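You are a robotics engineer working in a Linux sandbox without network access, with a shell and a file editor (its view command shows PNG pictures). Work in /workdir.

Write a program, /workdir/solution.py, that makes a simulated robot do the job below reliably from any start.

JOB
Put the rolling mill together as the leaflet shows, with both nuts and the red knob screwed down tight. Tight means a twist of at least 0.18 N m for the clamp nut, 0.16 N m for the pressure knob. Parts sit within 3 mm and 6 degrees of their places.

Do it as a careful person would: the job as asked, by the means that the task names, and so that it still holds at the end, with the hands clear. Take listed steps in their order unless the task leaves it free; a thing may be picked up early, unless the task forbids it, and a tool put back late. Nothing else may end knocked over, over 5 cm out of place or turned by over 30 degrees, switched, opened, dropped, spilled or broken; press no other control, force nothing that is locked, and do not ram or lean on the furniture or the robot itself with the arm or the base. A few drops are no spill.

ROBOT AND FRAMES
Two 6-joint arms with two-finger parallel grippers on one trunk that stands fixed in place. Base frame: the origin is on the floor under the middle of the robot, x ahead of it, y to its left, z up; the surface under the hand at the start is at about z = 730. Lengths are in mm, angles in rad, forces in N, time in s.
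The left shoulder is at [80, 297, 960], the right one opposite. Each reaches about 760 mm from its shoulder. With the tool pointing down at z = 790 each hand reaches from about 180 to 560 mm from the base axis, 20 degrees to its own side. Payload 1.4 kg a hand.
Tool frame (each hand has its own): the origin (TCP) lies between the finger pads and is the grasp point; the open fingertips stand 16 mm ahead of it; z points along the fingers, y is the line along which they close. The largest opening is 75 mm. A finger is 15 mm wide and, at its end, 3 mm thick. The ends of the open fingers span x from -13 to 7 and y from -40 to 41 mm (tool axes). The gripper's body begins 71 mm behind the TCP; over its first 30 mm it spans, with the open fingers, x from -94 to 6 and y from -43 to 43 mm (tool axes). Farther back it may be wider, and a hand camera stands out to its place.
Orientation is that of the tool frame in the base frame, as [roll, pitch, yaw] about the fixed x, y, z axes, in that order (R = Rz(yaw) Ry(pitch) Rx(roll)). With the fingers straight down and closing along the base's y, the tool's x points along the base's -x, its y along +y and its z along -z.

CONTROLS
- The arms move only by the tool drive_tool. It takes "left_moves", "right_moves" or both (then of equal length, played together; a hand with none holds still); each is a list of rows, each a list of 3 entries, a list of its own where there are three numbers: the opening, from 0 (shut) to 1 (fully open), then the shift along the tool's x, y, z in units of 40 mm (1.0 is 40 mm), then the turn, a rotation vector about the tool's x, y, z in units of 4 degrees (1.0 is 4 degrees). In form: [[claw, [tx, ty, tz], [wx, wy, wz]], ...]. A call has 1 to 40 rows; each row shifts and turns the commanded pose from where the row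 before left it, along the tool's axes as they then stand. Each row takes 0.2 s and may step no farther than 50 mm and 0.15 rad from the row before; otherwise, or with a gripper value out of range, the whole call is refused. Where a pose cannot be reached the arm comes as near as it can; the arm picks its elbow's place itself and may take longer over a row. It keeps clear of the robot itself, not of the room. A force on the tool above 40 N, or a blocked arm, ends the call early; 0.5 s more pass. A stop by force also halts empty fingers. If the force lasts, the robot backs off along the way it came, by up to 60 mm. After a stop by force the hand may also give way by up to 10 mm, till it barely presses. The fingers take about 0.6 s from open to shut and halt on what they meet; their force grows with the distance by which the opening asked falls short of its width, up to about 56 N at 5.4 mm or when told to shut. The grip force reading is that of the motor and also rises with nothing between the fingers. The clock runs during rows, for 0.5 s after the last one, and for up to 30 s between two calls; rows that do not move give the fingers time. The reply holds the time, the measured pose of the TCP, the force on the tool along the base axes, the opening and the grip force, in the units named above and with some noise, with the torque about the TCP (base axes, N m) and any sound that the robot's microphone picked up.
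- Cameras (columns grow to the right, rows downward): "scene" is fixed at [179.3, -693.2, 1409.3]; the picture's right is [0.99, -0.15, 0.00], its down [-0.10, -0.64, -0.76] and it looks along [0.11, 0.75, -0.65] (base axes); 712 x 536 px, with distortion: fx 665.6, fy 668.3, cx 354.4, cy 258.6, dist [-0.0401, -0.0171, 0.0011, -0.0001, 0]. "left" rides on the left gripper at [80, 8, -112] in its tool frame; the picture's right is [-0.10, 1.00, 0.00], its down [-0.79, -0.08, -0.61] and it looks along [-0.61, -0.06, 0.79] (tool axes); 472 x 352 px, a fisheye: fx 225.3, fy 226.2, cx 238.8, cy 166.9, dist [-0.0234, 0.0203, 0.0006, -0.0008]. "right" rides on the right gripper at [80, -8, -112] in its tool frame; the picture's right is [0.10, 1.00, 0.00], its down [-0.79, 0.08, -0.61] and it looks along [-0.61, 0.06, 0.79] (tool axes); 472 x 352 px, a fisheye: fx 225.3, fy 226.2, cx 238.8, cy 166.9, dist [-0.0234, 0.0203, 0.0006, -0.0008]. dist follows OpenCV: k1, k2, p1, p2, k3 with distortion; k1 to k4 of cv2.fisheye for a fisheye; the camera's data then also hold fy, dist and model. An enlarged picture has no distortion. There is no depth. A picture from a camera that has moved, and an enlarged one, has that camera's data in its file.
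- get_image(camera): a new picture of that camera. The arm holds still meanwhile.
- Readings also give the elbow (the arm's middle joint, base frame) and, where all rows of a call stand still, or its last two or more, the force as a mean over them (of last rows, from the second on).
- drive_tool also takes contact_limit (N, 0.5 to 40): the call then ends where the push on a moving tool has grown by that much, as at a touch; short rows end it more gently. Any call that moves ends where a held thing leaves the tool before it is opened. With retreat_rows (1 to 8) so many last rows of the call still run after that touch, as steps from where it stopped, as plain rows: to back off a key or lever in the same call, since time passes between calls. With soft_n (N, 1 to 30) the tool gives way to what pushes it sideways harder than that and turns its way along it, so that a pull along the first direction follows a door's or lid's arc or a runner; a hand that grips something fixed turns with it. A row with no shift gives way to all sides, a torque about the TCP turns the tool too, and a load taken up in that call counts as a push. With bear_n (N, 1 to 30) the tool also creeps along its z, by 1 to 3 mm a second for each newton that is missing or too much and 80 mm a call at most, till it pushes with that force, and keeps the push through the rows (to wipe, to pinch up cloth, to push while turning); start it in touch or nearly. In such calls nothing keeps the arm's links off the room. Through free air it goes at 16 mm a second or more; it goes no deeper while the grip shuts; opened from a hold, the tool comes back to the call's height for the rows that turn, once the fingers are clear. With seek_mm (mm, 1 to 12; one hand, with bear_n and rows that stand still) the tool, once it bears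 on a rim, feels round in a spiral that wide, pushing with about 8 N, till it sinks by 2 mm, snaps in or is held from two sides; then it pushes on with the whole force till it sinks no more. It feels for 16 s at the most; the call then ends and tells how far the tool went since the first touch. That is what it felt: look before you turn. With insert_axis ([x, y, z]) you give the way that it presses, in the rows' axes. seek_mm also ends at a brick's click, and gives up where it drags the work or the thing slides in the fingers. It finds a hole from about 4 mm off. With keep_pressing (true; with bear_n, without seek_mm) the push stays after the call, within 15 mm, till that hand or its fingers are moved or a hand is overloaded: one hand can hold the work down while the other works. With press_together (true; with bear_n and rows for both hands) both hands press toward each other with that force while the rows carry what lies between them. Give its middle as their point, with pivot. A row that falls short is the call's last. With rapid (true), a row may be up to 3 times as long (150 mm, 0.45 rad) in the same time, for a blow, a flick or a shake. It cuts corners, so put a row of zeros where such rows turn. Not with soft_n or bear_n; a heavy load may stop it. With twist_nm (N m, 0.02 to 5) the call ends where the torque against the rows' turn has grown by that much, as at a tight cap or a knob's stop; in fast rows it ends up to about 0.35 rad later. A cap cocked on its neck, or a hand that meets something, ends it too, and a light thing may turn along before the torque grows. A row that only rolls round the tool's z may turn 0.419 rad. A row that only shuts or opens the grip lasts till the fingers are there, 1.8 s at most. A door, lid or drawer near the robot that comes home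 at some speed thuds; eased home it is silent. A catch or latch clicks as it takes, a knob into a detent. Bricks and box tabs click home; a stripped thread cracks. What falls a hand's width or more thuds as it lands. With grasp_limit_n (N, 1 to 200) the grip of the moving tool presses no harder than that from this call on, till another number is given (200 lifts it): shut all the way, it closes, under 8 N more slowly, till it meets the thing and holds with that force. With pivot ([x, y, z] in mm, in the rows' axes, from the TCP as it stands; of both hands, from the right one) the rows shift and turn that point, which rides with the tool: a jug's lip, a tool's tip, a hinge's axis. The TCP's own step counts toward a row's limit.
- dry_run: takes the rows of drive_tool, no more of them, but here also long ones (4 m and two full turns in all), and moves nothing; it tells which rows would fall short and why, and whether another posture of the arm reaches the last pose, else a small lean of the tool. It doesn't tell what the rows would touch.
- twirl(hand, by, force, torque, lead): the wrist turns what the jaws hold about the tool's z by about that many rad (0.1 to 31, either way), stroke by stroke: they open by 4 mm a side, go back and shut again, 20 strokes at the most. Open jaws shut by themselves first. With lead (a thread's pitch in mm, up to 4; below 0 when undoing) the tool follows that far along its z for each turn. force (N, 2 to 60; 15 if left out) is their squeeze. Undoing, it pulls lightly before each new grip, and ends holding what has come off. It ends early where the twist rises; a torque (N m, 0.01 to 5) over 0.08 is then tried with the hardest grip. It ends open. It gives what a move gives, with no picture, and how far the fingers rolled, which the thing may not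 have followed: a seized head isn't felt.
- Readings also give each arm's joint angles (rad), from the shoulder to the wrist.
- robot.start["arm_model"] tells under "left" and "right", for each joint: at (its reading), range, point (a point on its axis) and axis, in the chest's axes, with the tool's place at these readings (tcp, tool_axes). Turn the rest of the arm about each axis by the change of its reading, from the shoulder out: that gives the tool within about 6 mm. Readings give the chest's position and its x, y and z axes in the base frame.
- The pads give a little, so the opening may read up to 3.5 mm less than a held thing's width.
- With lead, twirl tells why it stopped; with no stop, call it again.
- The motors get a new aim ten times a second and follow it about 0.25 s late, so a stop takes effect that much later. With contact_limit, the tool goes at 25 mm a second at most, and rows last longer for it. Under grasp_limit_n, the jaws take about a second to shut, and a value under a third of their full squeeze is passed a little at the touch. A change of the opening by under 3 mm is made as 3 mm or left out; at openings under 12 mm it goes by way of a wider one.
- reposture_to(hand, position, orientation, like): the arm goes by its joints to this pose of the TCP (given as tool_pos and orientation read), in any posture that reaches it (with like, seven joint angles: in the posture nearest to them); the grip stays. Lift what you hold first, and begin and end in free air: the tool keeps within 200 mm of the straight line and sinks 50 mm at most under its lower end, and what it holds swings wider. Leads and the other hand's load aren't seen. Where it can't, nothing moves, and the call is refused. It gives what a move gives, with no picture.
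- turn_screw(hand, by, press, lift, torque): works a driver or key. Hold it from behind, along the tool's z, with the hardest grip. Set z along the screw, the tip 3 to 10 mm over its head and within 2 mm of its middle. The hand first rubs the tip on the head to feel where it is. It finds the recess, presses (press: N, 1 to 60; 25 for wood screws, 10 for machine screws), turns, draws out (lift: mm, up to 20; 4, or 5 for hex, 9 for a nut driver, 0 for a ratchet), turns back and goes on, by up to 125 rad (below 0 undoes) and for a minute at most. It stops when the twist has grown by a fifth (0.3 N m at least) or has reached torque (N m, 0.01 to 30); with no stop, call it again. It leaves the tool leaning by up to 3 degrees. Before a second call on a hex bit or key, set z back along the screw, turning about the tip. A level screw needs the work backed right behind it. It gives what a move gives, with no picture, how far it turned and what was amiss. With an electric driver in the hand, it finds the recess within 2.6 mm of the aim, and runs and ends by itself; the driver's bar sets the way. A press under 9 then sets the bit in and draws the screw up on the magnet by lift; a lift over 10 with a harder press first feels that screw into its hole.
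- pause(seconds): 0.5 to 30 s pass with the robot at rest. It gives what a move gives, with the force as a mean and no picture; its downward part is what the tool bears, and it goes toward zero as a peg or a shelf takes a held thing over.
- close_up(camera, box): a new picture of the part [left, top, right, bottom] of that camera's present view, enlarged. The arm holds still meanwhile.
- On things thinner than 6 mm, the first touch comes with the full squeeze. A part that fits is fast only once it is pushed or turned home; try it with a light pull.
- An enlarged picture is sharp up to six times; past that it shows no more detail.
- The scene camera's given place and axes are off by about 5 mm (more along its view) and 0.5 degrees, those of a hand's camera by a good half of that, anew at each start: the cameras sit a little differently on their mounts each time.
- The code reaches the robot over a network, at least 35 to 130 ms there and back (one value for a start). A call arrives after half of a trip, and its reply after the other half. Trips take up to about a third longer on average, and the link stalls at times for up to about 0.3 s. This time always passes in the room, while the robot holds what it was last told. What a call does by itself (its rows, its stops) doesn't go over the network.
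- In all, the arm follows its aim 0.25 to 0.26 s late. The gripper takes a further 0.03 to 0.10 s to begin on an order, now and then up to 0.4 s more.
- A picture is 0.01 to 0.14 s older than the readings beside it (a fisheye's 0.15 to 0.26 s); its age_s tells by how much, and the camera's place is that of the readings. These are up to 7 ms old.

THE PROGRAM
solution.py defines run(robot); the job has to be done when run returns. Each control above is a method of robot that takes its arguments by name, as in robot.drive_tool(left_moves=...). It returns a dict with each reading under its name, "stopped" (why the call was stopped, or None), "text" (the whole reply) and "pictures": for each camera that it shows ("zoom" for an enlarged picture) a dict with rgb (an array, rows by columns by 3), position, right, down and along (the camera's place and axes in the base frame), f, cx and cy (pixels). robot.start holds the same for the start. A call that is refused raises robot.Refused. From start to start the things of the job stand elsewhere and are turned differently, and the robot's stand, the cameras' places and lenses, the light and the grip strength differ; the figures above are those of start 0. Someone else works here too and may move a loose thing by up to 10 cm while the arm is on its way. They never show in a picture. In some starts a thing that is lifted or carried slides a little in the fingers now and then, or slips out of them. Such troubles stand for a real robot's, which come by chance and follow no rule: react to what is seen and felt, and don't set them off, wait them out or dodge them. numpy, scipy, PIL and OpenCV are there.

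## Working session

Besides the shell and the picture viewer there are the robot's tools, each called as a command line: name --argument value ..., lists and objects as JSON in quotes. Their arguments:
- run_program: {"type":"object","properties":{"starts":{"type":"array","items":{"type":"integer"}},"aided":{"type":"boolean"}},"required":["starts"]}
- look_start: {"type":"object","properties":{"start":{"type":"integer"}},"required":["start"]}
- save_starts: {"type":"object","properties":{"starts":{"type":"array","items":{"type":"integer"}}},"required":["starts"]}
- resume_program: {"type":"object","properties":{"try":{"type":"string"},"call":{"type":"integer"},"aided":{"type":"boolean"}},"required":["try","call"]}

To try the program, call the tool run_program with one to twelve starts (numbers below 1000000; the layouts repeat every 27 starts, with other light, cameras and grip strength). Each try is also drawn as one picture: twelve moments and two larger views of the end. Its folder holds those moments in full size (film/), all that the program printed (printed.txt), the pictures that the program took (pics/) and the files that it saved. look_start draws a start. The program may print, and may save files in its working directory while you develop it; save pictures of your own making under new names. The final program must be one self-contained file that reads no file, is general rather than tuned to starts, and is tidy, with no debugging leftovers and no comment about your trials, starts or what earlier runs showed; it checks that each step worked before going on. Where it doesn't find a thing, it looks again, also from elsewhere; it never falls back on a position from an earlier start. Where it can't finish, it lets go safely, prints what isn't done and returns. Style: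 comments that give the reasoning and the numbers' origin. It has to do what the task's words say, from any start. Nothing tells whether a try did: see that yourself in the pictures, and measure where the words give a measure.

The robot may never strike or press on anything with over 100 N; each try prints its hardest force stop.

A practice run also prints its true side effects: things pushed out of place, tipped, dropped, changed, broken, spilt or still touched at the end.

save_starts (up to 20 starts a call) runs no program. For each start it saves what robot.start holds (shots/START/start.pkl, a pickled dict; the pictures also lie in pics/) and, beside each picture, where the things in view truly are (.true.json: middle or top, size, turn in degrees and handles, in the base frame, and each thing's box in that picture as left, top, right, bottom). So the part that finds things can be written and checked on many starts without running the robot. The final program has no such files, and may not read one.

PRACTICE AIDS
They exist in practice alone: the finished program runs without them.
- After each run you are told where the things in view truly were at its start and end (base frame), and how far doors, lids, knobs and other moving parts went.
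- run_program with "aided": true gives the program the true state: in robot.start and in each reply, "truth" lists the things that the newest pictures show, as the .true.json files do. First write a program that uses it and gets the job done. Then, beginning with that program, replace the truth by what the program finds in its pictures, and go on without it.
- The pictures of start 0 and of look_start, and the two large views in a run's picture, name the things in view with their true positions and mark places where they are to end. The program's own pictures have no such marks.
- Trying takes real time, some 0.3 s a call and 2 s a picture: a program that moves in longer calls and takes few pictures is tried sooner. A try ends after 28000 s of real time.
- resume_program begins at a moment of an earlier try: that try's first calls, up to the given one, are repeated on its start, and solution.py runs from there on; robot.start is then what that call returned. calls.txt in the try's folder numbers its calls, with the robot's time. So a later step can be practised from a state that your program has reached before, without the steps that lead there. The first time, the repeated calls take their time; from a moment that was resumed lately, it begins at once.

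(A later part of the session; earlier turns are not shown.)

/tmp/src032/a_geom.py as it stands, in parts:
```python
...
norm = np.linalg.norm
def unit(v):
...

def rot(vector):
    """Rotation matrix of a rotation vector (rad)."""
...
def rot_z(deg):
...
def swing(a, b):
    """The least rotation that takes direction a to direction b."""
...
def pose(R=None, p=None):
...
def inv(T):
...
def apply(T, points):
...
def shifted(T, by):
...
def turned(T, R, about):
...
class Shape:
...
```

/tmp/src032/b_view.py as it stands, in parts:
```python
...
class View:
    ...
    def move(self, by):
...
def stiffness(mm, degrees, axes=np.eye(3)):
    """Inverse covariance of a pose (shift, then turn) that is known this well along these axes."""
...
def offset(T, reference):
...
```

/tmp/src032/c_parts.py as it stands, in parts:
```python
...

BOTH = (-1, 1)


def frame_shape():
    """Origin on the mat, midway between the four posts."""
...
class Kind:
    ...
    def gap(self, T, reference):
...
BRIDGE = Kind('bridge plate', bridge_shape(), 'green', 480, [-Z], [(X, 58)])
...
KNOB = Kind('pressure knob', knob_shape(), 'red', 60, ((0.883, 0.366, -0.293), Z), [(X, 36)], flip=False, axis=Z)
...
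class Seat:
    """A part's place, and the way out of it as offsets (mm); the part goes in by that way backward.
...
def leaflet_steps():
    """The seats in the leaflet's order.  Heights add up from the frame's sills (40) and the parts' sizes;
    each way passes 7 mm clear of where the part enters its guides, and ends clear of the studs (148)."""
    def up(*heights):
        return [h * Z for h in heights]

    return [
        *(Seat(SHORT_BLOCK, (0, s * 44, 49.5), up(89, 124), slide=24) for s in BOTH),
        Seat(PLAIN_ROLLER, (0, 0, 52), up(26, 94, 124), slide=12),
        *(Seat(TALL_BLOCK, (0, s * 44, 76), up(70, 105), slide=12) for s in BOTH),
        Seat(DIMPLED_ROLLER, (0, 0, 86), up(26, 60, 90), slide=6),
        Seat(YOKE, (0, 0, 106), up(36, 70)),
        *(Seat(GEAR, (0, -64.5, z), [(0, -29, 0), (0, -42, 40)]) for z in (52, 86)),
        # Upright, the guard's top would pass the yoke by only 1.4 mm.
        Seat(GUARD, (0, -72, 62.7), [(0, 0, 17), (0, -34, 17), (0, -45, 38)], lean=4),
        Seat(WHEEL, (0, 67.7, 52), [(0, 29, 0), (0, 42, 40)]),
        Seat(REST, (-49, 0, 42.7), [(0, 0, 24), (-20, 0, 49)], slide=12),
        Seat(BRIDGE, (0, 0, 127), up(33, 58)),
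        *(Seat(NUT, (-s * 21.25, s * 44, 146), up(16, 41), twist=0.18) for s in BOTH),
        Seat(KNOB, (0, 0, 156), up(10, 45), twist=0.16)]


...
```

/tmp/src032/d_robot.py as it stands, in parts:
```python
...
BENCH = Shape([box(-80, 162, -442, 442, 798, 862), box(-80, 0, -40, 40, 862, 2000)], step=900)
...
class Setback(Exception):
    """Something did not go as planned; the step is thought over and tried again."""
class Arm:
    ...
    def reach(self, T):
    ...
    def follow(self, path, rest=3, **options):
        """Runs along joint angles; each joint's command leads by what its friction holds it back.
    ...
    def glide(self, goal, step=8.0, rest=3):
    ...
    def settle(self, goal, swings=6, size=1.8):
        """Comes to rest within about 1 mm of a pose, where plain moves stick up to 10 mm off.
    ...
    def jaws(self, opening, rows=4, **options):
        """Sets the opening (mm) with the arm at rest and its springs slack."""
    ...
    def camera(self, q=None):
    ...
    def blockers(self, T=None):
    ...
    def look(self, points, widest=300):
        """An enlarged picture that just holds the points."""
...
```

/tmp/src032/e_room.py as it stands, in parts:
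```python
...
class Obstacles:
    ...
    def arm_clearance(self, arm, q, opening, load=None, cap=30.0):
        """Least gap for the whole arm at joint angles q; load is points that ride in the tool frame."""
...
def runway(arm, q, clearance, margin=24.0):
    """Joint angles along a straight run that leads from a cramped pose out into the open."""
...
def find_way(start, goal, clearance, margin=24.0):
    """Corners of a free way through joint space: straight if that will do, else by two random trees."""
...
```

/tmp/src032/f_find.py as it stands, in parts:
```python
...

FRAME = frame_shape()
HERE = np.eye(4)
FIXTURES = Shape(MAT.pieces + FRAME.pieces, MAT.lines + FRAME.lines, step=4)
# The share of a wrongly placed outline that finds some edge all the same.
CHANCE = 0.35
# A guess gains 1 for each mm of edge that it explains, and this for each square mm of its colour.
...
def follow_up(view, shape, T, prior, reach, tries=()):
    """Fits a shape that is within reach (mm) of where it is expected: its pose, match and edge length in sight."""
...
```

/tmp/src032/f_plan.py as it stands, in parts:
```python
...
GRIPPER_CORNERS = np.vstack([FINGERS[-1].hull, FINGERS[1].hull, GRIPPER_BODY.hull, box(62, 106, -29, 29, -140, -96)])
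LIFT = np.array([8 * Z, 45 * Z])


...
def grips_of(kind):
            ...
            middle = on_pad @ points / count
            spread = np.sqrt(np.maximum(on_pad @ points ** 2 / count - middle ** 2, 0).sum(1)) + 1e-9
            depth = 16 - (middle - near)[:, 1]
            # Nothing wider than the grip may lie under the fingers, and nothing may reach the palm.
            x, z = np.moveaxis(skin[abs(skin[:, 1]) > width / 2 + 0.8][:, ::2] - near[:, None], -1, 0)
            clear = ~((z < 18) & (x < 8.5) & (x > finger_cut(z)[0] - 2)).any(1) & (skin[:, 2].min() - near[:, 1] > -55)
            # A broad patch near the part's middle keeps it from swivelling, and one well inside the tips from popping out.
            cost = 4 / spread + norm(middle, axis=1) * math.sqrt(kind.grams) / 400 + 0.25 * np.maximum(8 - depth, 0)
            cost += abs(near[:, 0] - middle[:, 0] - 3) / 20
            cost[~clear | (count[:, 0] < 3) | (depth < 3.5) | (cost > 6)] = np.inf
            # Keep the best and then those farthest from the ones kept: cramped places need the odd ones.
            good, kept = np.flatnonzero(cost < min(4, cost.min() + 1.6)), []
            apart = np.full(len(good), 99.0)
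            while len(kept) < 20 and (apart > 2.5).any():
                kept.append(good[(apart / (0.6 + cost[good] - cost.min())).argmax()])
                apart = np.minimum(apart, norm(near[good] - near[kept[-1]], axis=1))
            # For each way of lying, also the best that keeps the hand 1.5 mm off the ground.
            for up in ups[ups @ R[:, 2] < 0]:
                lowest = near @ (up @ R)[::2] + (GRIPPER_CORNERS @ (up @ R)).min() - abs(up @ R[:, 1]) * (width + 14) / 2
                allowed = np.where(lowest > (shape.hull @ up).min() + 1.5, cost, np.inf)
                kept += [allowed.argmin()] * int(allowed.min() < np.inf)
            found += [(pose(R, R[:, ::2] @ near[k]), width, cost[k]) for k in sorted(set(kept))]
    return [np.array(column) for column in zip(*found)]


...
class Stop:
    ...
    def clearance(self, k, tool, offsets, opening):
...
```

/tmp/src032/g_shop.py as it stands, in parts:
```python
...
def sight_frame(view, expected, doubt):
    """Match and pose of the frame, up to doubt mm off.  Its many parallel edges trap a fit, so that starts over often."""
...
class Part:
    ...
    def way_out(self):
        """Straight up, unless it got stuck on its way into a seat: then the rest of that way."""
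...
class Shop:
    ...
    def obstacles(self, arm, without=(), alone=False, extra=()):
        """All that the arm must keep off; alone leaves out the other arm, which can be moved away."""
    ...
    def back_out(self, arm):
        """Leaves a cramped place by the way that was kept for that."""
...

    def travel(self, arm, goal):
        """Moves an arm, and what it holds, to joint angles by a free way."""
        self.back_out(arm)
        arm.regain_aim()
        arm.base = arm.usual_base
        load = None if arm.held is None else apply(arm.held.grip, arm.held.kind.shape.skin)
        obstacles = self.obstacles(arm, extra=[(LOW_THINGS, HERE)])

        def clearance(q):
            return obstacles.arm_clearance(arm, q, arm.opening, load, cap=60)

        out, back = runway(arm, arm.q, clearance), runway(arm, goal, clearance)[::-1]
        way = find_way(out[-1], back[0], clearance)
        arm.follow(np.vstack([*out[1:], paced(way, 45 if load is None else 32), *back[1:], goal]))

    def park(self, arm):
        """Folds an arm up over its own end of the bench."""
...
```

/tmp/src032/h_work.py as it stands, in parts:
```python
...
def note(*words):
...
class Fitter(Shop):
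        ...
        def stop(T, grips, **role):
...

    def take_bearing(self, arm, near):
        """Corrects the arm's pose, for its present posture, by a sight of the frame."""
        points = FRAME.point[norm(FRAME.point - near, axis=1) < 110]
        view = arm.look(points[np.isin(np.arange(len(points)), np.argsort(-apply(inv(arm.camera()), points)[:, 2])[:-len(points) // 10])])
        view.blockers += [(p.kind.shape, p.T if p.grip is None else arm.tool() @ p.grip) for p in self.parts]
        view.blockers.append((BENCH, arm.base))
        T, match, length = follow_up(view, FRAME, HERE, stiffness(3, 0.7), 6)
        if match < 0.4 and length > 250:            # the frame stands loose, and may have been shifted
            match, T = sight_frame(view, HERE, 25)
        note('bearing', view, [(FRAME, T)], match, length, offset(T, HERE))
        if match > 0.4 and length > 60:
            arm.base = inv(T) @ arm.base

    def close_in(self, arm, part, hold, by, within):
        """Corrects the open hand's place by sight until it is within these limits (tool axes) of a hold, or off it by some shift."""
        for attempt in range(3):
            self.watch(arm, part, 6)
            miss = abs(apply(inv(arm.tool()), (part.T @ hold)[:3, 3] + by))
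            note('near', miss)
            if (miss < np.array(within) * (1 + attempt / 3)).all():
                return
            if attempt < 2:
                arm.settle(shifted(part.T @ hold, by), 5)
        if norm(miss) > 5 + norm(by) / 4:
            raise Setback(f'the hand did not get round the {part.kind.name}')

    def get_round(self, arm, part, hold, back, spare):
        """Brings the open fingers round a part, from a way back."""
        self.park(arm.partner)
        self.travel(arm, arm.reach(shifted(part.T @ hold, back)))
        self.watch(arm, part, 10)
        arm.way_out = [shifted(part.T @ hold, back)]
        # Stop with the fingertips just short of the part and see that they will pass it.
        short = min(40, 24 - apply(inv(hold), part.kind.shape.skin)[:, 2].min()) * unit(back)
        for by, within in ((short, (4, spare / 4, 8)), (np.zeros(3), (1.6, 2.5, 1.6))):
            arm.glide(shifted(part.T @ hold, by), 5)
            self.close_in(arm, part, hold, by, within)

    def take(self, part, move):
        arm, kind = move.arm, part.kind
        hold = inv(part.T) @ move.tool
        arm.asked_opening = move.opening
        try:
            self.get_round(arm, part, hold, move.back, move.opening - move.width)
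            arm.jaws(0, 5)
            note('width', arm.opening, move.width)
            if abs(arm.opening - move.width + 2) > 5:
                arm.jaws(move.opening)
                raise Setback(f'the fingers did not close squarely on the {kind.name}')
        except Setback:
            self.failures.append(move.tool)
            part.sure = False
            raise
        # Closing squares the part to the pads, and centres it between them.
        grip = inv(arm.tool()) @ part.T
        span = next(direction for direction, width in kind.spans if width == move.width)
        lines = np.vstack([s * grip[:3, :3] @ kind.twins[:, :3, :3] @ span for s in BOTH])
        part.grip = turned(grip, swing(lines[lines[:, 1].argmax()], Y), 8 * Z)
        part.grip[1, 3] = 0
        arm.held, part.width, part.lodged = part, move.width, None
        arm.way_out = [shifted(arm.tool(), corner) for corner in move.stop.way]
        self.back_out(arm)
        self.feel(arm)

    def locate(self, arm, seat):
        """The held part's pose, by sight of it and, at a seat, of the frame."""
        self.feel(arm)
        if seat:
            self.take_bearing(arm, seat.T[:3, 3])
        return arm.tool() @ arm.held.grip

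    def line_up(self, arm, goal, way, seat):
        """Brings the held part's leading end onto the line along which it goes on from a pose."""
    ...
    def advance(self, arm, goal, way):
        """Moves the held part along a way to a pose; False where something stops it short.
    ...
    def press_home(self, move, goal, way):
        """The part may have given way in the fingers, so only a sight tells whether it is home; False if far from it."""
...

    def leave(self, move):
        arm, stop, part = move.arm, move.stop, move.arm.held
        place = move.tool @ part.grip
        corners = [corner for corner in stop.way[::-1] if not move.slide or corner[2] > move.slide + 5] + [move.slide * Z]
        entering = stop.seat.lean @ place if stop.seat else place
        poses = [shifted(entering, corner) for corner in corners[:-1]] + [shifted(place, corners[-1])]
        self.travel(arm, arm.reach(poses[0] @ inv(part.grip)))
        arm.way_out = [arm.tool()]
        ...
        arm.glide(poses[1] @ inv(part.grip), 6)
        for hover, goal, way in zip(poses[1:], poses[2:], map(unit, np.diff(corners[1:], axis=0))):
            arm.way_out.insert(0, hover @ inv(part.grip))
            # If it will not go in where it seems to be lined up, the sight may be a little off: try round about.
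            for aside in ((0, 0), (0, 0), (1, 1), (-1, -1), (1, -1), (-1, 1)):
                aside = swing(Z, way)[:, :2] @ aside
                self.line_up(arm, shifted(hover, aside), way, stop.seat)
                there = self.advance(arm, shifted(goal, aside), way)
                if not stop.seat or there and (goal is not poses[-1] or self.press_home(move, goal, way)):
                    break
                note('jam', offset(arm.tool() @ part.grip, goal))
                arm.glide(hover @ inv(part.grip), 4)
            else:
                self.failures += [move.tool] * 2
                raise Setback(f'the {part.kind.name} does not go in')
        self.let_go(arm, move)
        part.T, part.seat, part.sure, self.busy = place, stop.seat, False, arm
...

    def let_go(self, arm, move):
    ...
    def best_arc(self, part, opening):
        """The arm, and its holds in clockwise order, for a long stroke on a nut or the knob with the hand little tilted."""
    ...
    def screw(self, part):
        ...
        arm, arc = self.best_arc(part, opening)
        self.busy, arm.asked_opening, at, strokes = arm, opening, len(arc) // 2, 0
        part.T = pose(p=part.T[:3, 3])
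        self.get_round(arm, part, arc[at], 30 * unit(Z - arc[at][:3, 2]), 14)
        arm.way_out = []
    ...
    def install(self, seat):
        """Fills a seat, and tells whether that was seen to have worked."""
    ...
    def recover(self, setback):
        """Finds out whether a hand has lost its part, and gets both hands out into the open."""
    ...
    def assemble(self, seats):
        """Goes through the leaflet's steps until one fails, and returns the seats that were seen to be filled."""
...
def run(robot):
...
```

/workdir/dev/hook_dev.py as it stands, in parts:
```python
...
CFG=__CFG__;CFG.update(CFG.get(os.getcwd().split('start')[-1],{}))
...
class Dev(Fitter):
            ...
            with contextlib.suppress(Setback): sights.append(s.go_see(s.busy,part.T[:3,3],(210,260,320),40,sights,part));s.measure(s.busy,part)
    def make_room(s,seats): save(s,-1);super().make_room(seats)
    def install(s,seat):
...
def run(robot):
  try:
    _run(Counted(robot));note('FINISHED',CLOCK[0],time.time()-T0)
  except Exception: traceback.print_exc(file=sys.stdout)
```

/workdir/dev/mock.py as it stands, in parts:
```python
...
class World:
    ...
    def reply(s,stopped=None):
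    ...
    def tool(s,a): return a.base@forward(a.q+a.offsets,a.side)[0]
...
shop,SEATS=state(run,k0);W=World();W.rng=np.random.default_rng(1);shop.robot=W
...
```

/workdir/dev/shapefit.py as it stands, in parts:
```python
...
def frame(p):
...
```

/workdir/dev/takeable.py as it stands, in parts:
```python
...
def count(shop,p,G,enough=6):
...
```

```bash
cd /workdir && python - <<'E'
import re
def sub(f,a,b,n=1):
    s=open(f).read();assert s.count(a)==n,(f,a,s.count(a));open(f,'w').write(s.replace(a,b))
sub('src/f_find.py','''FRAME = frame_shape()
''','''FRAME = frame_shape()
# From above the bridge plate hides nearly all of the frame, but the studs hold it to within half a mm.
BRIDGED_FRAME = Shape(FRAME.pieces + [piece + BRIDGE_HEIGHT * Z for piece in BRIDGE.shape.pieces],
                      FRAME.lines + [(loop + BRIDGE_HEIGHT * Z, normal) for loop, normal in BRIDGE.shape.lines], step=2.5)
''')
sub('src/c_parts.py','''        Seat(BRIDGE, (0, 0, 127), up(33, 58)),''','''        Seat(BRIDGE, (0, 0, BRIDGE_HEIGHT), up(33, 58)),''')
sub('src/c_parts.py','''BOTH = (-1, 1)
''','''BOTH = (-1, 1)
BRIDGE_HEIGHT = 127                               # the middle of the 10 mm plate on the posts
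''')
sub('src/h_work.py','''    def take_bearing(self, arm, near):
        """Corrects the arm's pose, for its present posture, by a sight of the frame."""
        points = FRAME.point[norm(FRAME.point - near, axis=1) < 110]
        view = arm.look(points[np.isin(np.arange(len(points)), np.argsort(-apply(inv(arm.camera()), points)[:, 2])[:-len(points) // 10])])
        view.blockers += [(p.kind.shape, p.T if p.grip is None else arm.tool() @ p.grip) for p in self.parts]
        view.blockers.append((BENCH, arm.base))
        T, match, length = follow_up(view, FRAME, HERE, stiffness(3, 0.7), 6)
        if match < 0.4 and length > 250:            # the frame stands loose, and may have been shifted
            match, T = sight_frame(view, HERE, 25)
        note('bearing', view, [(FRAME, T)], match, length, offset(T, HERE))
''','''    def take_bearing(self, arm, seat):
        """Corrects the arm's pose, for its present posture, by a sight of the frame round a seat."""
        shape = BRIDGED_FRAME if seat.twist else FRAME
        points = shape.point[norm(shape.point - seat.T[:3, 3], axis=1) < 110]
        # The tenth that is nearest to the camera would only make the picture wide and coarse.
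        view = arm.look(points[np.argsort(apply(inv(arm.camera()), points)[:, 2])[len(points) // 10:]])
        view.blockers += [(p.kind.shape, p.T if p.grip is None else arm.tool() @ p.grip)
                          for p in self.parts if shape is FRAME or p.kind is not BRIDGE]
        view.blockers.append((BENCH, arm.base))
        eye, sight = view.T[:3, 3], view.T[:3, 2]
        tries = [shifted(turned(HERE, rot(roll * sight), eye), depth * sight) for roll in (-0.035, 0, 0.035) for depth in (-6, 0, 6)]
        T, match, length = follow_up(view, shape, HERE, stiffness(5, 1.3), 12, tries)
        if match < 0.4 and length > 250:            # the frame stands loose, and may have been shifted
            match, T = sight_frame(view, HERE, 25)
        note('bearing', view, [(shape, T)], match, length, offset(T, HERE))
''')
sub('src/h_work.py','self.take_bearing(arm, seat.T[:3, 3])','self.take_bearing(arm, seat)',2)
sub('src/g_shop.py','''    def travel(self, arm, goal):
        """Moves an arm, and what it holds, to joint angles by a free way."""''','''    def travel(self, arm, goal, opening=None):
        """Moves an arm, and what it holds, to joint angles by a free way; an empty hand may change its opening on it."""''')
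sub('src/g_shop.py','''        def clearance(q):
            return obstacles.arm_clearance(arm, q, arm.opening, load, cap=60)

        out, back = runway(arm, arm.q, clearance), runway(arm, goal, clearance)[::-1]
        way = find_way(out[-1], back[0], clearance)
''','''        def clearance(q, opening=opening or arm.opening):
            return obstacles.arm_clearance(arm, q, opening, load, cap=60)

        out = runway(arm, arm.q, lambda q: clearance(q, arm.opening))
        back = runway(arm, goal, clearance)[::-1]
        way = find_way(out[-1], back[0], clearance)
        if opening:
            # The fingers keep still until they are in the open, or they could close on what they have just let go.
            if len(out) > 1:
                arm.follow(out[1:], 0)
            arm.asked_opening, out = opening, []
''')
sub('src/h_work.py','''    def get_round(self, arm, part, hold, back, spare):
        """Brings the open fingers round a part, from a way back."""
        self.park(arm.partner)
        self.travel(arm, arm.reach(shifted(part.T @ hold, back)))''','''    def get_round(self, arm, part, hold, back, opening, spare):
        """Brings the fingers round a part from a way back, with an opening that leaves some mm to spare."""
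        self.park(arm.partner)
        self.travel(arm, arm.reach(shifted(part.T @ hold, back)), opening)''')
sub('src/h_work.py','''        arm.asked_opening = move.opening
        try:
            self.get_round(arm, part, hold, move.back, move.opening - move.width)''','''        try:
            self.get_round(arm, part, hold, move.back, move.opening, move.opening - move.width)''')
sub('src/h_work.py','''        self.busy, arm.asked_opening, at, strokes = arm, opening, len(arc) // 2, 0''','''        self.busy, at, strokes = arm, len(arc) // 2, 0''')
sub('src/h_work.py','''30 * unit(Z - arc[at][:3, 2]), 14)''','''30 * unit(Z - arc[at][:3, 2]), opening, 14)''')
sub('src/h_work.py','''                return
            if attempt < 2:
                arm.settle(shifted(part.T @ hold, by), 5)
''','''                return
            if attempt == 2 or norm(miss) > 20:     # friction leaves it 10 mm off at the most: beyond that it has met something
                break
            arm.settle(shifted(part.T @ hold, by), 5)
''')
sub('src/h_work.py','''        for hover, goal, way in zip(poses[1:], poses[2:], map(unit, np.diff(corners[1:], axis=0))):
            arm.way_out.insert(0, hover @ inv(part.grip))
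            # If it will not go in where it seems to be lined up, the sight may be a little off: try round about.
            for aside in ((0, 0), (0, 0), (1, 1), (-1, -1), (1, -1), (-1, 1)):
                aside = swing(Z, way)[:, :2] @ aside
                self.line_up(arm, shifted(hover, aside), way, stop.seat)
                there = self.advance(arm, shifted(goal, aside), way)
                if not stop.seat or there and (goal is not poses[-1] or self.press_home(move, goal, way)):
                    break
                note('jam', offset(arm.tool() @ part.grip, goal))
                arm.glide(hover @ inv(part.grip), 4)
            else:
                self.failures += [move.tool] * 2
                raise Setback(f'the {part.kind.name} does not go in')
        self.let_go(arm, move)''','''        for hover, goal, way in zip(poses[1:], poses[2:], map(unit, np.diff(corners[1:], axis=0))):
            arm.way_out.insert(0, hover @ inv(part.grip))
            self.enter(move, hover, goal, way, last=goal is poses[-1])
        self.let_go(arm, move)''')
sub('src/h_work.py','''    def leave(self, move):
''','''    def enter(self, move, hover, goal, way, last):
        """Takes the held part over one straight stretch of its way in, and begins anew where it jams."""
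        arm, seat, part = move.arm, move.stop.seat, move.arm.held
        # If it will not go in where it seems to be lined up, the sight may be off, and most of all in depth.
        across = unit(np.cross(way, hover[:3, 3] - arm.camera()[:3, 3]))
        for attempt, (deeper, sideways) in enumerate([(0, 0), (0, 0), (2, 0), (-2, 0), (1, 1.5), (-1, -1.5)]):
            aside = deeper * np.cross(across, way) + sideways * across
            self.line_up(arm, shifted(hover, aside), way, seat)
            there = self.advance(arm, shifted(goal, aside), way)
            if not seat or there and (not last or self.press_home(move, goal, way)):
                return
            note('jam', offset(arm.tool() @ part.grip, goal))
            # What sticks time and again well inside its guides is only held askew, and sinks once it is let go.
            if attempt and last and seat.slide and (self.locate(arm, seat) - seat.T)[2, 3] < min(seat.slide - 2, 10):
                return
            arm.glide(hover @ inv(part.grip), 4)
        self.failures += [move.tool] * 2
        raise Setback(f'the {part.kind.name} does not go in')

    def leave(self, move):
''')
sub('src/f_plan.py','''            cost += abs(near[:, 0] - middle[:, 0] - 3) / 20
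''','''            cost += abs(near[:, 0] - middle[:, 0] - 3) / 20
''')
sub('src/f_plan.py','''            found += [(pose(R, R[:, ::2] @ near[k]), width, cost[k]) for k in sorted(set(kept))]''','''            # Within 25 degrees of end on, the knob's head hides its shaft, and no picture tells where that points.
            blind = 4 * (kind is KNOB and R[2] @ TO_CAMERA > math.cos(math.radians(25)))
            found += [(pose(R, R[:, ::2] @ near[k]), width, cost[k] + blind) for k in sorted(set(kept))]''')
sub('src/f_plan.py','''LIFT = np.array([8 * Z, 45 * Z])
''','''TO_CAMERA = unit(np.array([80, 0, -120]))         # from between the pads, in the tool's axes
LIFT = np.array([8 * Z, 45 * Z])
''')
s=open('dev/hook_dev.py').read()
s=s.replace('''    def make_room(s,seats)''','''    def assemble(s,seats):
        done=super().assemble(seats)
        if len(done)==16 and CFG.get('undo'):
            for seat in seats[14:]:
                try: s.undo(seat.part)
                except Setback as e: note('UNDO failed',e);s.recover(e)
                if not s.install(seat): done.discard(seat)
        return done
    def undo(s,part):
        opening=part.kind.spans[0][1]+14;arm,arc=s.best_arc(part,opening);at=len(arc)//2+2;keep=part.T;part.T=pose(p=part.T[:3,3]);s.busy=arm
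        s.get_round(arm,part,arc[at],30*unit(Z-arc[at][:3,2]),opening,14);arm.way_out=[]
        try:
            arm.jaws(0,4);tool=arm.tool();axis=apply(tool,apply(inv(tool),part.T[:3,3])*[1,0,1]);rows=[]
            for a in [*np.arange(1.5,13,1.5),16,20,24,28,34,40,46]:
                arm.follow(arm.reach(np.array([turned(tool,rot_z(a),axis)])),2)
                rows.append('%.0f:%.2f'%(gap(tool,arm.tool())[1],arm.reply[arm.name+'_ft_torque'][2]))
            note('UNDO',part.kind.name,' '.join(rows))
        finally:
            arm.jaws(opening,3);arm.way_out=[shifted(arm.tool(),35*unit(Z-arm.tool()[:3,2]))];s.back_out(arm)
    def make_room(s,seats)''').replace("note('FINISHED',CLOCK[0],time.time()-T0)","note('FINISHED',CLOCK[0],time.time()-T0,'MB',__import__('resource').getrusage(0).ru_maxrss//1024)")
open('dev/hook_dev.py','w').write(s)
E
cat dev/build.py; cat dev/mockall.sh; sed -n 1,200p dev/mock.py | cut -c1-220 | tail -32; grep -n "def unit" -A3 src/a_geom.py
```

```text
import sys,glob,re
text=''.join(open(f).read() for f in sorted(glob.glob('/workdir/src/*.py')))
if len(sys.argv)>1: text+='\n\n'+open(f'/workdir/dev/{sys.argv[1]}.py').read().replace('__CFG__',open('/workdir/dev/cfg.json').read().strip())
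else:
    text=text.replace('def note(*words):\n    pass\n\n\n','')
    text=re.sub(r"^ *note\('.*\n",'',text,flags=re.M)
open('/workdir/solution.py','w').write(text);compile(text,'solution.py','exec');print(text.count('\n'),'lines')
mkdir -p /workdir/mock; cd /workdir
echo "$@" | tr ' ' '\n' | xargs -P ${P:-2} -I{} sh -c 'OMP_NUM_THREADS=1 nice timeout 1500 python dev/mock.py {} > mock/{}.txt 2>&1'
        a=s.A[hand];r,p,y=orientation;a.cmd=pose(rot(Z*y)@rot(Y*p)@rot(X*r),position);return s.reply()
    def pause(s,seconds): s.clock+=seconds;return s.reply()
def follow_up(view,shape,T,prior,reach,tries=()):
    if shape is FRAME: return HERE,.9,500
    near=[p for p in W.parts if p.kind.shape is shape and norm(p.T[:3,3]-T[:3,3])<reach+6]
    return (near[0].kind.nearest(near[0].T,T),.9,300) if near else (T,.1,300)
def search(views,kinds,known,wanted=lambda p:True,believed=()):
    return [Guess(p.kind,p.T,.9,100,True) for p in W.parts if p.kind in kinds and wanted(p.T[:3,3]) and not any(a.held is p for a in W.A.values()) and all(sh is not p.kind.shape or norm(T[:3,3]-p.T[:3,3])>9 for sh,T in k
def note(tag,*w):
    if tag=='SETBACK' and not isinstance(w[0],Setback): print('CRASH',''.join(traceback.format_exception(w[0])))
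    if QUIET and tag=='route': return
    if tag=='route': print('  ',w[0],' | '.join(tell(a)+' > '+tell(b) for a,b in w[1]))
    elif tag in('arc','jam') or os.environ.get('V') and tag in('measure','end','lined up','width','near','advance'): print('  ',tag,*w)
G.update(right_way_round=lambda k,T,*a:T,follow_up=follow_up,search=search,register=lambda v:None,refine=lambda g,v:g,weigh_pixels=lambda *a:None,likely_places=lambda *a:[],note=note)
import os;QUIET=os.environ.get('Q');run=sys.argv[1];first=int(sys.argv[2]) if len(sys.argv)>2 else 0;FAULT=float(sys.argv[3]) if len(sys.argv)>3 else 0
k0=min([int(f.split('state')[1][:-4]) for f in glob.glob(f'/workdir/runs/{run}/state*.pkl')],default=0)
shop,SEATS=state(run,k0);W=World();W.rng=np.random.default_rng(1);shop.robot=W
for seat in SEATS[:first]:
    if not seat.part: p=next(p for p in shop.loose() if p.kind is seat.kind);p.T=shifted(seat.T,-6*Z*(p.kind.pitch if seat.twist else 0));p.seat=seat;seat.part=p
W.parts=[types.SimpleNamespace(kind=p.kind,T=p.T,on=None) for p in shop.parts]
W.A={a.name:types.SimpleNamespace(name=a.name,side=a.side,q=a.q,cmd=a.aim,w=a.opening,held=None,base=a.base,offsets=a.offsets,given_mount=a.given_mount) for a in shop.arms}
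for a in shop.arms: a.robot=W
if first==0 or os.environ.get('ROOM'): shop.make_room(SEATS);print('room',W.clock)
for k,seat in enumerate(SEATS[:int(os.environ.get("LAST",15))+1]):
    if k>=first:
        t=time.process_time();c=W.clock;ok=shop.install(seat);print(k,seat.kind.name,'ok' if ok else 'FAILED','cpu %.0f sim %.0f'%(time.process_time()-t,W.clock-c),flush=True)
        if not ok:
            if any(a.held for a in shop.arms): sys.exit()
            p=min((p for p in shop.loose() if p.kind is seat.kind),key=lambda p:not p.sure);w=min(W.parts,key=lambda w:norm(w.T-p.T));w.T=p.T=seat.T;p.seat=seat;seat.part=p
for seat in SEATS[9:12]*("LAST" not in os.environ): print(shop.install(seat))
for a in shop.arms: shop.manages(shop.withdraw,a)
print('total sim',W.clock,'calls',W.calls)
21:def unit(v):
22-    return np.asarray(v, float) / max(norm(v), 1e-12)
23-
24-
```

```bash
cd /workdir && sed -i 's/if shape is FRAME: return HERE/if shape in(FRAME,BRIDGED_FRAME): return HERE/' dev/mock.py && echo "print('MB',__import__('resource').getrusage(0).ru_maxrss//1024)" >> dev/mock.py && export OMP_NUM_THREADS=1; (timeout 560 python dev/mock.py 032_start30 > mock/a.txt 2>&1 &) ; for r in 032_start38 032_start31 032_start51; do timeout 180 python dev/mock.py $r 15 2>&1 | cut -c1-330; done; sleep 100; grep -v "^   " mock/a.txt | tr '\n' ';'; free -m
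```

```text
   pressure knob r tilt34 z[-0.2  0.5 -0.8] x[-0.9 -0.5 -0.1] w36+9 s0 @[ -18. -150.   28.] > r tilt60 z[-0.2  0.8 -0.5] x[-0.1  0.5  0.9] w36+16 s0 @[  2.  -9. 182.]
   arc right 160 14.999999999999996
15 pressure knob ok cpu 5 sim 239
True
True
True
total sim 271.9999999999942 calls 131
MB 133
   pressure knob l tilt40 z[-0.4 -0.5 -0.8] x[-0.8 -0.2  0.5] w36+14 s0 @[ 77. -17.  28.] > l tilt33 z[-0.1  0.5 -0.8] x[-0.4  0.8  0.5] w36+22 s0 @[ 32. 297.  28.]
   pressure knob l tilt29 z[ 0.3 -0.4 -0.9] x[ 0.3 -0.8  0.5] w36+22 s0 @[ 32. 296.  26.] > l tilt45 z[ 0.2 -0.7 -0.7] x[-0.2  0.7 -0.7] w36+16 s0 @[ -2.   8. 177.]
   arc left 240 0.0
15 pressure knob ok cpu 35 sim 274
True
True
True
total sim 298.59999999999286 calls 129
MB 143
   pressure knob r tilt42 z[ 0.7 -0.1 -0.7] x[-0.7 -0.  -0.7] w36+22 s0 @[ 197. -107.   14.] > r tilt48 z[-0.   0.7 -0.7] x[-0.2 -0.7 -0.7] w36+22 s0 @[-107.  134.   24.]
   pressure knob l tilt29 z[ 0.  -0.5 -0.9] x[-0.2 -0.9  0.5] w36+22 s0 @[-109.  138.   26.] > l tilt45 z[ 0.6 -0.4 -0.7] x[-0.6  0.4 -0.7] w36+16 s0 @[ -7.   4. 177.]
   arc left 144 29.999999999999993
15 pressure knob ok cpu 41 sim 284
True
True
True
total sim 315.1999999999926 calls 157
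MB 143
room 0;0 short bearing block ok cpu 6 sim 66;1 short bearing block ok cpu 4 sim 52;2 plain roller ok cpu 35 sim 116;3 tall bearing block ok cpu 10 sim 49;4 tall bearing block ok cpu 14 sim 98;5 dimpled roller ok cpu 2 sim 64;6 pressure yoke ok cpu 2 sim 63;               total        used        free      shared  buff/cache   available
Mem:            3984         510        3115          13         636        3474
Swap:              0           0           0
```

```bash
cd /workdir && export OMP_NUM_THREADS=1; cat dev/surv.py | cut -c1-200 | head -20; cd dev; python - <<'E'
import subprocess,resource
print(subprocess.run('python surv.py 032_start30',shell=True,capture_output=True,text=True).stdout[-700:])
print(resource.getrusage(resource.RUSAGE_CHILDREN).ru_maxrss//1024)
E
sleep 120; grep -v "^   " ../mock/a.txt | tr '\n' ';'; df -h /workdir | tail -1; du -sh /workdir/runs
```

```text
"""surv.py RUN..: replay surveys"""
from st import *
for run in sys.argv[1:]:
    S=pickle.load(open(f'/workdir/runs/{run}/survey.pkl','rb'));views=[unpack(d) for d in S['views']];shop,_=state(run,0);tr,_=truth_state(int(run.split('start')[1])%27)
    t=time.time();found=search(views,list(KIT),[shop.scenery[-1]])
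    near=lambda a,B:any(b.kind is a.kind and norm(a.T[:3,3]-b.T[:3,3])<25 for b in B)
    print(run,'%.0fs'%(time.time()-t),len(found),len(tr.parts),'missed',[(p.kind.name,p.T[:2,3].round()) for p in tr.parts if not near(p,found)],'extra',[(g.kind.name,g.T[:2,3].round(),round(g.match,2
032_start30 37s 7 16 missed [('short bearing block', array([  2., 279.])), ('short bearing block', array([206., 272.])), ('tall bearing block', array([-176.,  161.])), ('tall bearing block', array([197., 119.])), ('plain roller', array([-80., 343.])), ('dimpled roller', array([101., 368.])), ('pressure yoke', array([-112., -247.])), ('steel gear', array([81., 29.])), ('steel gear', array([-123., -103.])), ('gear guard', array([  12., -150.])), ('feed rest', array([ -2., 100.]))] extra [('gear guard', array([132.,  25.]), np.float64(0.67), 731), ('feed rest', array([-98., 140.]), np.float64(0.75), 406)]

440
room 0;0 short bearing block ok cpu 6 sim 66;1 short bearing block ok cpu 4 sim 52;2 plain roller ok cpu 35 sim 116;3 tall bearing block ok cpu 10 sim 49;4 tall bearing block ok cpu 14 sim 98;5 dimpled roller ok cpu 2 sim 64;6 pressure yoke ok cpu 2 sim 63;7 steel gear ok cpu 163 sim 144;8 steel gear ok cpu 13 sim 60;9 gear guard ok cpu 3 sim 61;10 hand wheel ok cpu 16 sim 88;11 feed rest ok cpu 13 sim 46;12 bridge plate ok cpu 1 sim 61;13 clamp nut ok cpu 7 sim 214;no clamp nut was found;no clamp nut was found;no clamp nut was found;no clamp nut was found;no clamp nut was found;no clamp nut was found;no clamp nut was found;no clamp nut was found;no clamp nut was found;no clamp nut was found;no clamp nut was found;no clamp nut was found;14 clamp nut FAILED cpu 44 sim 1701;Traceback (most recent call last):;  File "/workdir/dev/mock.py", line 85, in <module>;ValueError: min() iterable argument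 is empty;/dev/vda        252G  8.6G   73G  11% /
7.0G	/workdir/runs
```

```bash
cd /workdir && sed -n 80,125p src/f_find.py; sed -n 196,227p src/b_view.py; grep -n "\.maps\|oriented(" src/*.py
```

```text
    ground = grown(smooth & (stats[labels, cv2.CC_STAT_AREA] > (42 * scale) ** 2), 2) & ~odd
    ground |= cloth | frame & tinted['green']
    # Shadows, steel that mirrors the ground, and whatever is seen at the nests or the mat's rim are doubtful.
    rim = grown(on_mat, 3 * scale) & ~grown(on_mat, -3 * scale)
    nests = silhouette(view, MAT.pieces[1:] + [MAT.lines[0][0]], grow=2 * scale)
    tinted['yellow'] &= ~nests | (yellow > 0.45)
    grey = np.where(nests | rim | frame, 0.1, np.where(odd & (unlike[0] < 0), 1, 0.4))
    # Brass shines white in places, and most of the knob is steel.
    shares = dict(grey=1, dark=np.where(bright < -0.68, 1.4, 0.6), red=1, yellow=0.3, green=0)
    view.evidence = dict(usable=usable, head=tinted['red'] & usable)
    for colour, share in shares.items():
        chance = grey * share
        for other, mask in tinted.items():
            chance = np.where(mask, 1 if other == colour else -0.3 if other == 'yellow' else -1, chance)
        view.evidence[colour] = np.where(ground, -1, chance) * usable
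    view.evidence = {name: image.astype(np.float32) for name, image in view.evidence.items()}


def look_up(view, image, points):
    pixel = view.project(points).astype(np.float32)
    return cv2.remap(image, pixel, None, cv2.INTER_NEAREST)


def likely_places(views, colour):
    """Places on the table, at least 15 mm apart, where the views show something of a colour."""
    grid = np.stack(np.meshgrid(np.arange(-200, 400, 4.0), np.arange(-540, 560, 4.0), [10], indexing='ij'), -1)[:, :, 0]
    total = count = 0
    for view in views:
        shown = view.evidence['head' if colour == 'red' else colour]
        blurred = cv2.GaussianBlur(np.maximum(shown, 0), (0, 0), 5 * view.scale(view.on_level(view.size / 2, 0)))
        total, count = total + look_up(view, blurred, grid), count + look_up(view, view.evidence['usable'], grid)
    density, places = total / np.maximum(count, 1), []
    while density.max() > (0.24 if colour == 'grey' else 0.35):
        places.append(grid[np.unravel_index(density.argmax(), density.shape)])
        density[norm(grid - places[-1], axis=2) < 15] = 0
    return places


def best_lies(kind, place, view, reach, lies=None, count=3):
    """Tries every way of lying within reach (mm) of a place: the best poses, each with its gain."""
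    eye, scale = view.T[:3, 3], view.scale(place)
    cell = max(2, round(1.6 * scale))
    n = math.ceil(reach * scale / cell)
    pad = n + math.ceil(2 * kind.shape.radius * scale / cell) + 2
    corner = np.round(view.project(place) / cell).astype(int) - pad
    areas = view.evidence[kind.colour][::cell, ::cell]
            results += [(score[i, j], rolled, np.array([j - n, i - n]) * cell) for i, j in tops]
    results.sort(key=lambda r: -r[0])
    middle = view.project(T[:3, 3])
    return [turned(R, swing(view.ray(middle), view.ray(middle + d)), eye) for _, R, d in results[:count]]


DIRECTIONS = 12


def direction_maps(view, cell):
    """For each of 12 edge directions, how surely such an edge is near; one value per cell of pixels."""
    if cell in view.maps:
        return view.maps[cell]
    weight, angle = view.crests
    shrink = np.array([[1 / cell, 0, 0], [0, 1 / cell, 0]])
    size = tuple(int(n / cell) + 1 for n in view.size)
    spread = np.ones((2 * round(cell / 2) + 1,) * 2)
    maps = []
    for k in range(DIRECTIONS):
        fits = weight * np.square(np.square(np.maximum(np.cos(2 * (angle - k * math.pi / DIRECTIONS)), 0)))
        small = cv2.warpAffine(cv2.dilate(fits.astype(np.float32), spread), shrink, size)
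        maps.append(np.maximum(small, 0.6 * cv2.dilate(small, np.ones((3, 3)))))
    return view.maps.setdefault(cell, np.array(maps))


def sweep(maps, cells, normal, weight, n):
    """Mean of the direction maps under a set of edge samples, for all shifts of up to n cells."""
    k = np.round(np.arctan2(normal[:, 1], normal[:, 0]) * DIRECTIONS / np.pi).astype(int) % DIRECTIONS
    u, v = np.round(cells).astype(int).T
    padded = np.pad(maps, ((0, 0), (n + 1, n + 1), (n + 1, n + 1)))
    windows = np.lib.stride_tricks.sliding_window_view(padded, (2 * n + 1, 2 * n + 1), (1, 2))
    return np.tensordot((weight / weight.sum()).astype(np.float32), windows[k, v + 1, u + 1], 1)
src/b_view.py:19:        self.blockers, self.maps = [], {}
src/b_view.py:207:    if cell in view.maps:
src/b_view.py:208:        return view.maps[cell]
src/b_view.py:218:    return view.maps.setdefault(cell, np.array(maps))
```

```bash
cd /workdir && export OMP_NUM_THREADS=1; echo '{"truth":0,"undo":1}' > dev/cfg.json && python dev/build.py hook_dev
# smoke-test the undo probe in the mock
python - <<'E'
s=open('dev/mock.py').read();h=open('dev/hook_dev.py').read()
u=h[h.index('    def undo(s,part)'):h.index('    def make_room')]
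import textwrap
s=s.replace("for a in shop.arms: shop.manages",textwrap.dedent(u).replace("note(","print(")+"for seat in SEATS[14:]: undo(shop,seat.part)\nfor a in shop.arms: shop.manages")
open('dev/mock2.py','w').write(s)
E
timeout 400 python dev/mock2.py 032_start76 14 2>&1 | grep -v "^   " | cut -c1-200; rm -f log.txt
```

```text
2565 lines
14 clamp nut ok cpu 6 sim 224
15 pressure knob ok cpu 4 sim 240
True
True
True
UNDO clamp nut 2:0.00 3:0.00 5:0.00 6:0.00 8:0.00 9:0.00 11:0.00 12:0.00 16:0.00 20:0.00 24:0.00 28:0.00 34:0.00 40:0.00 46:0.00
UNDO pressure knob 2:0.00 3:0.00 5:0.00 6:0.00 8:0.00 9:0.00 11:0.00 12:0.00 16:0.00 20:0.00 24:0.00 28:0.00 34:0.00 40:0.00 46:0.00
total sim 562.1999999999929 calls 267
MB 135
```

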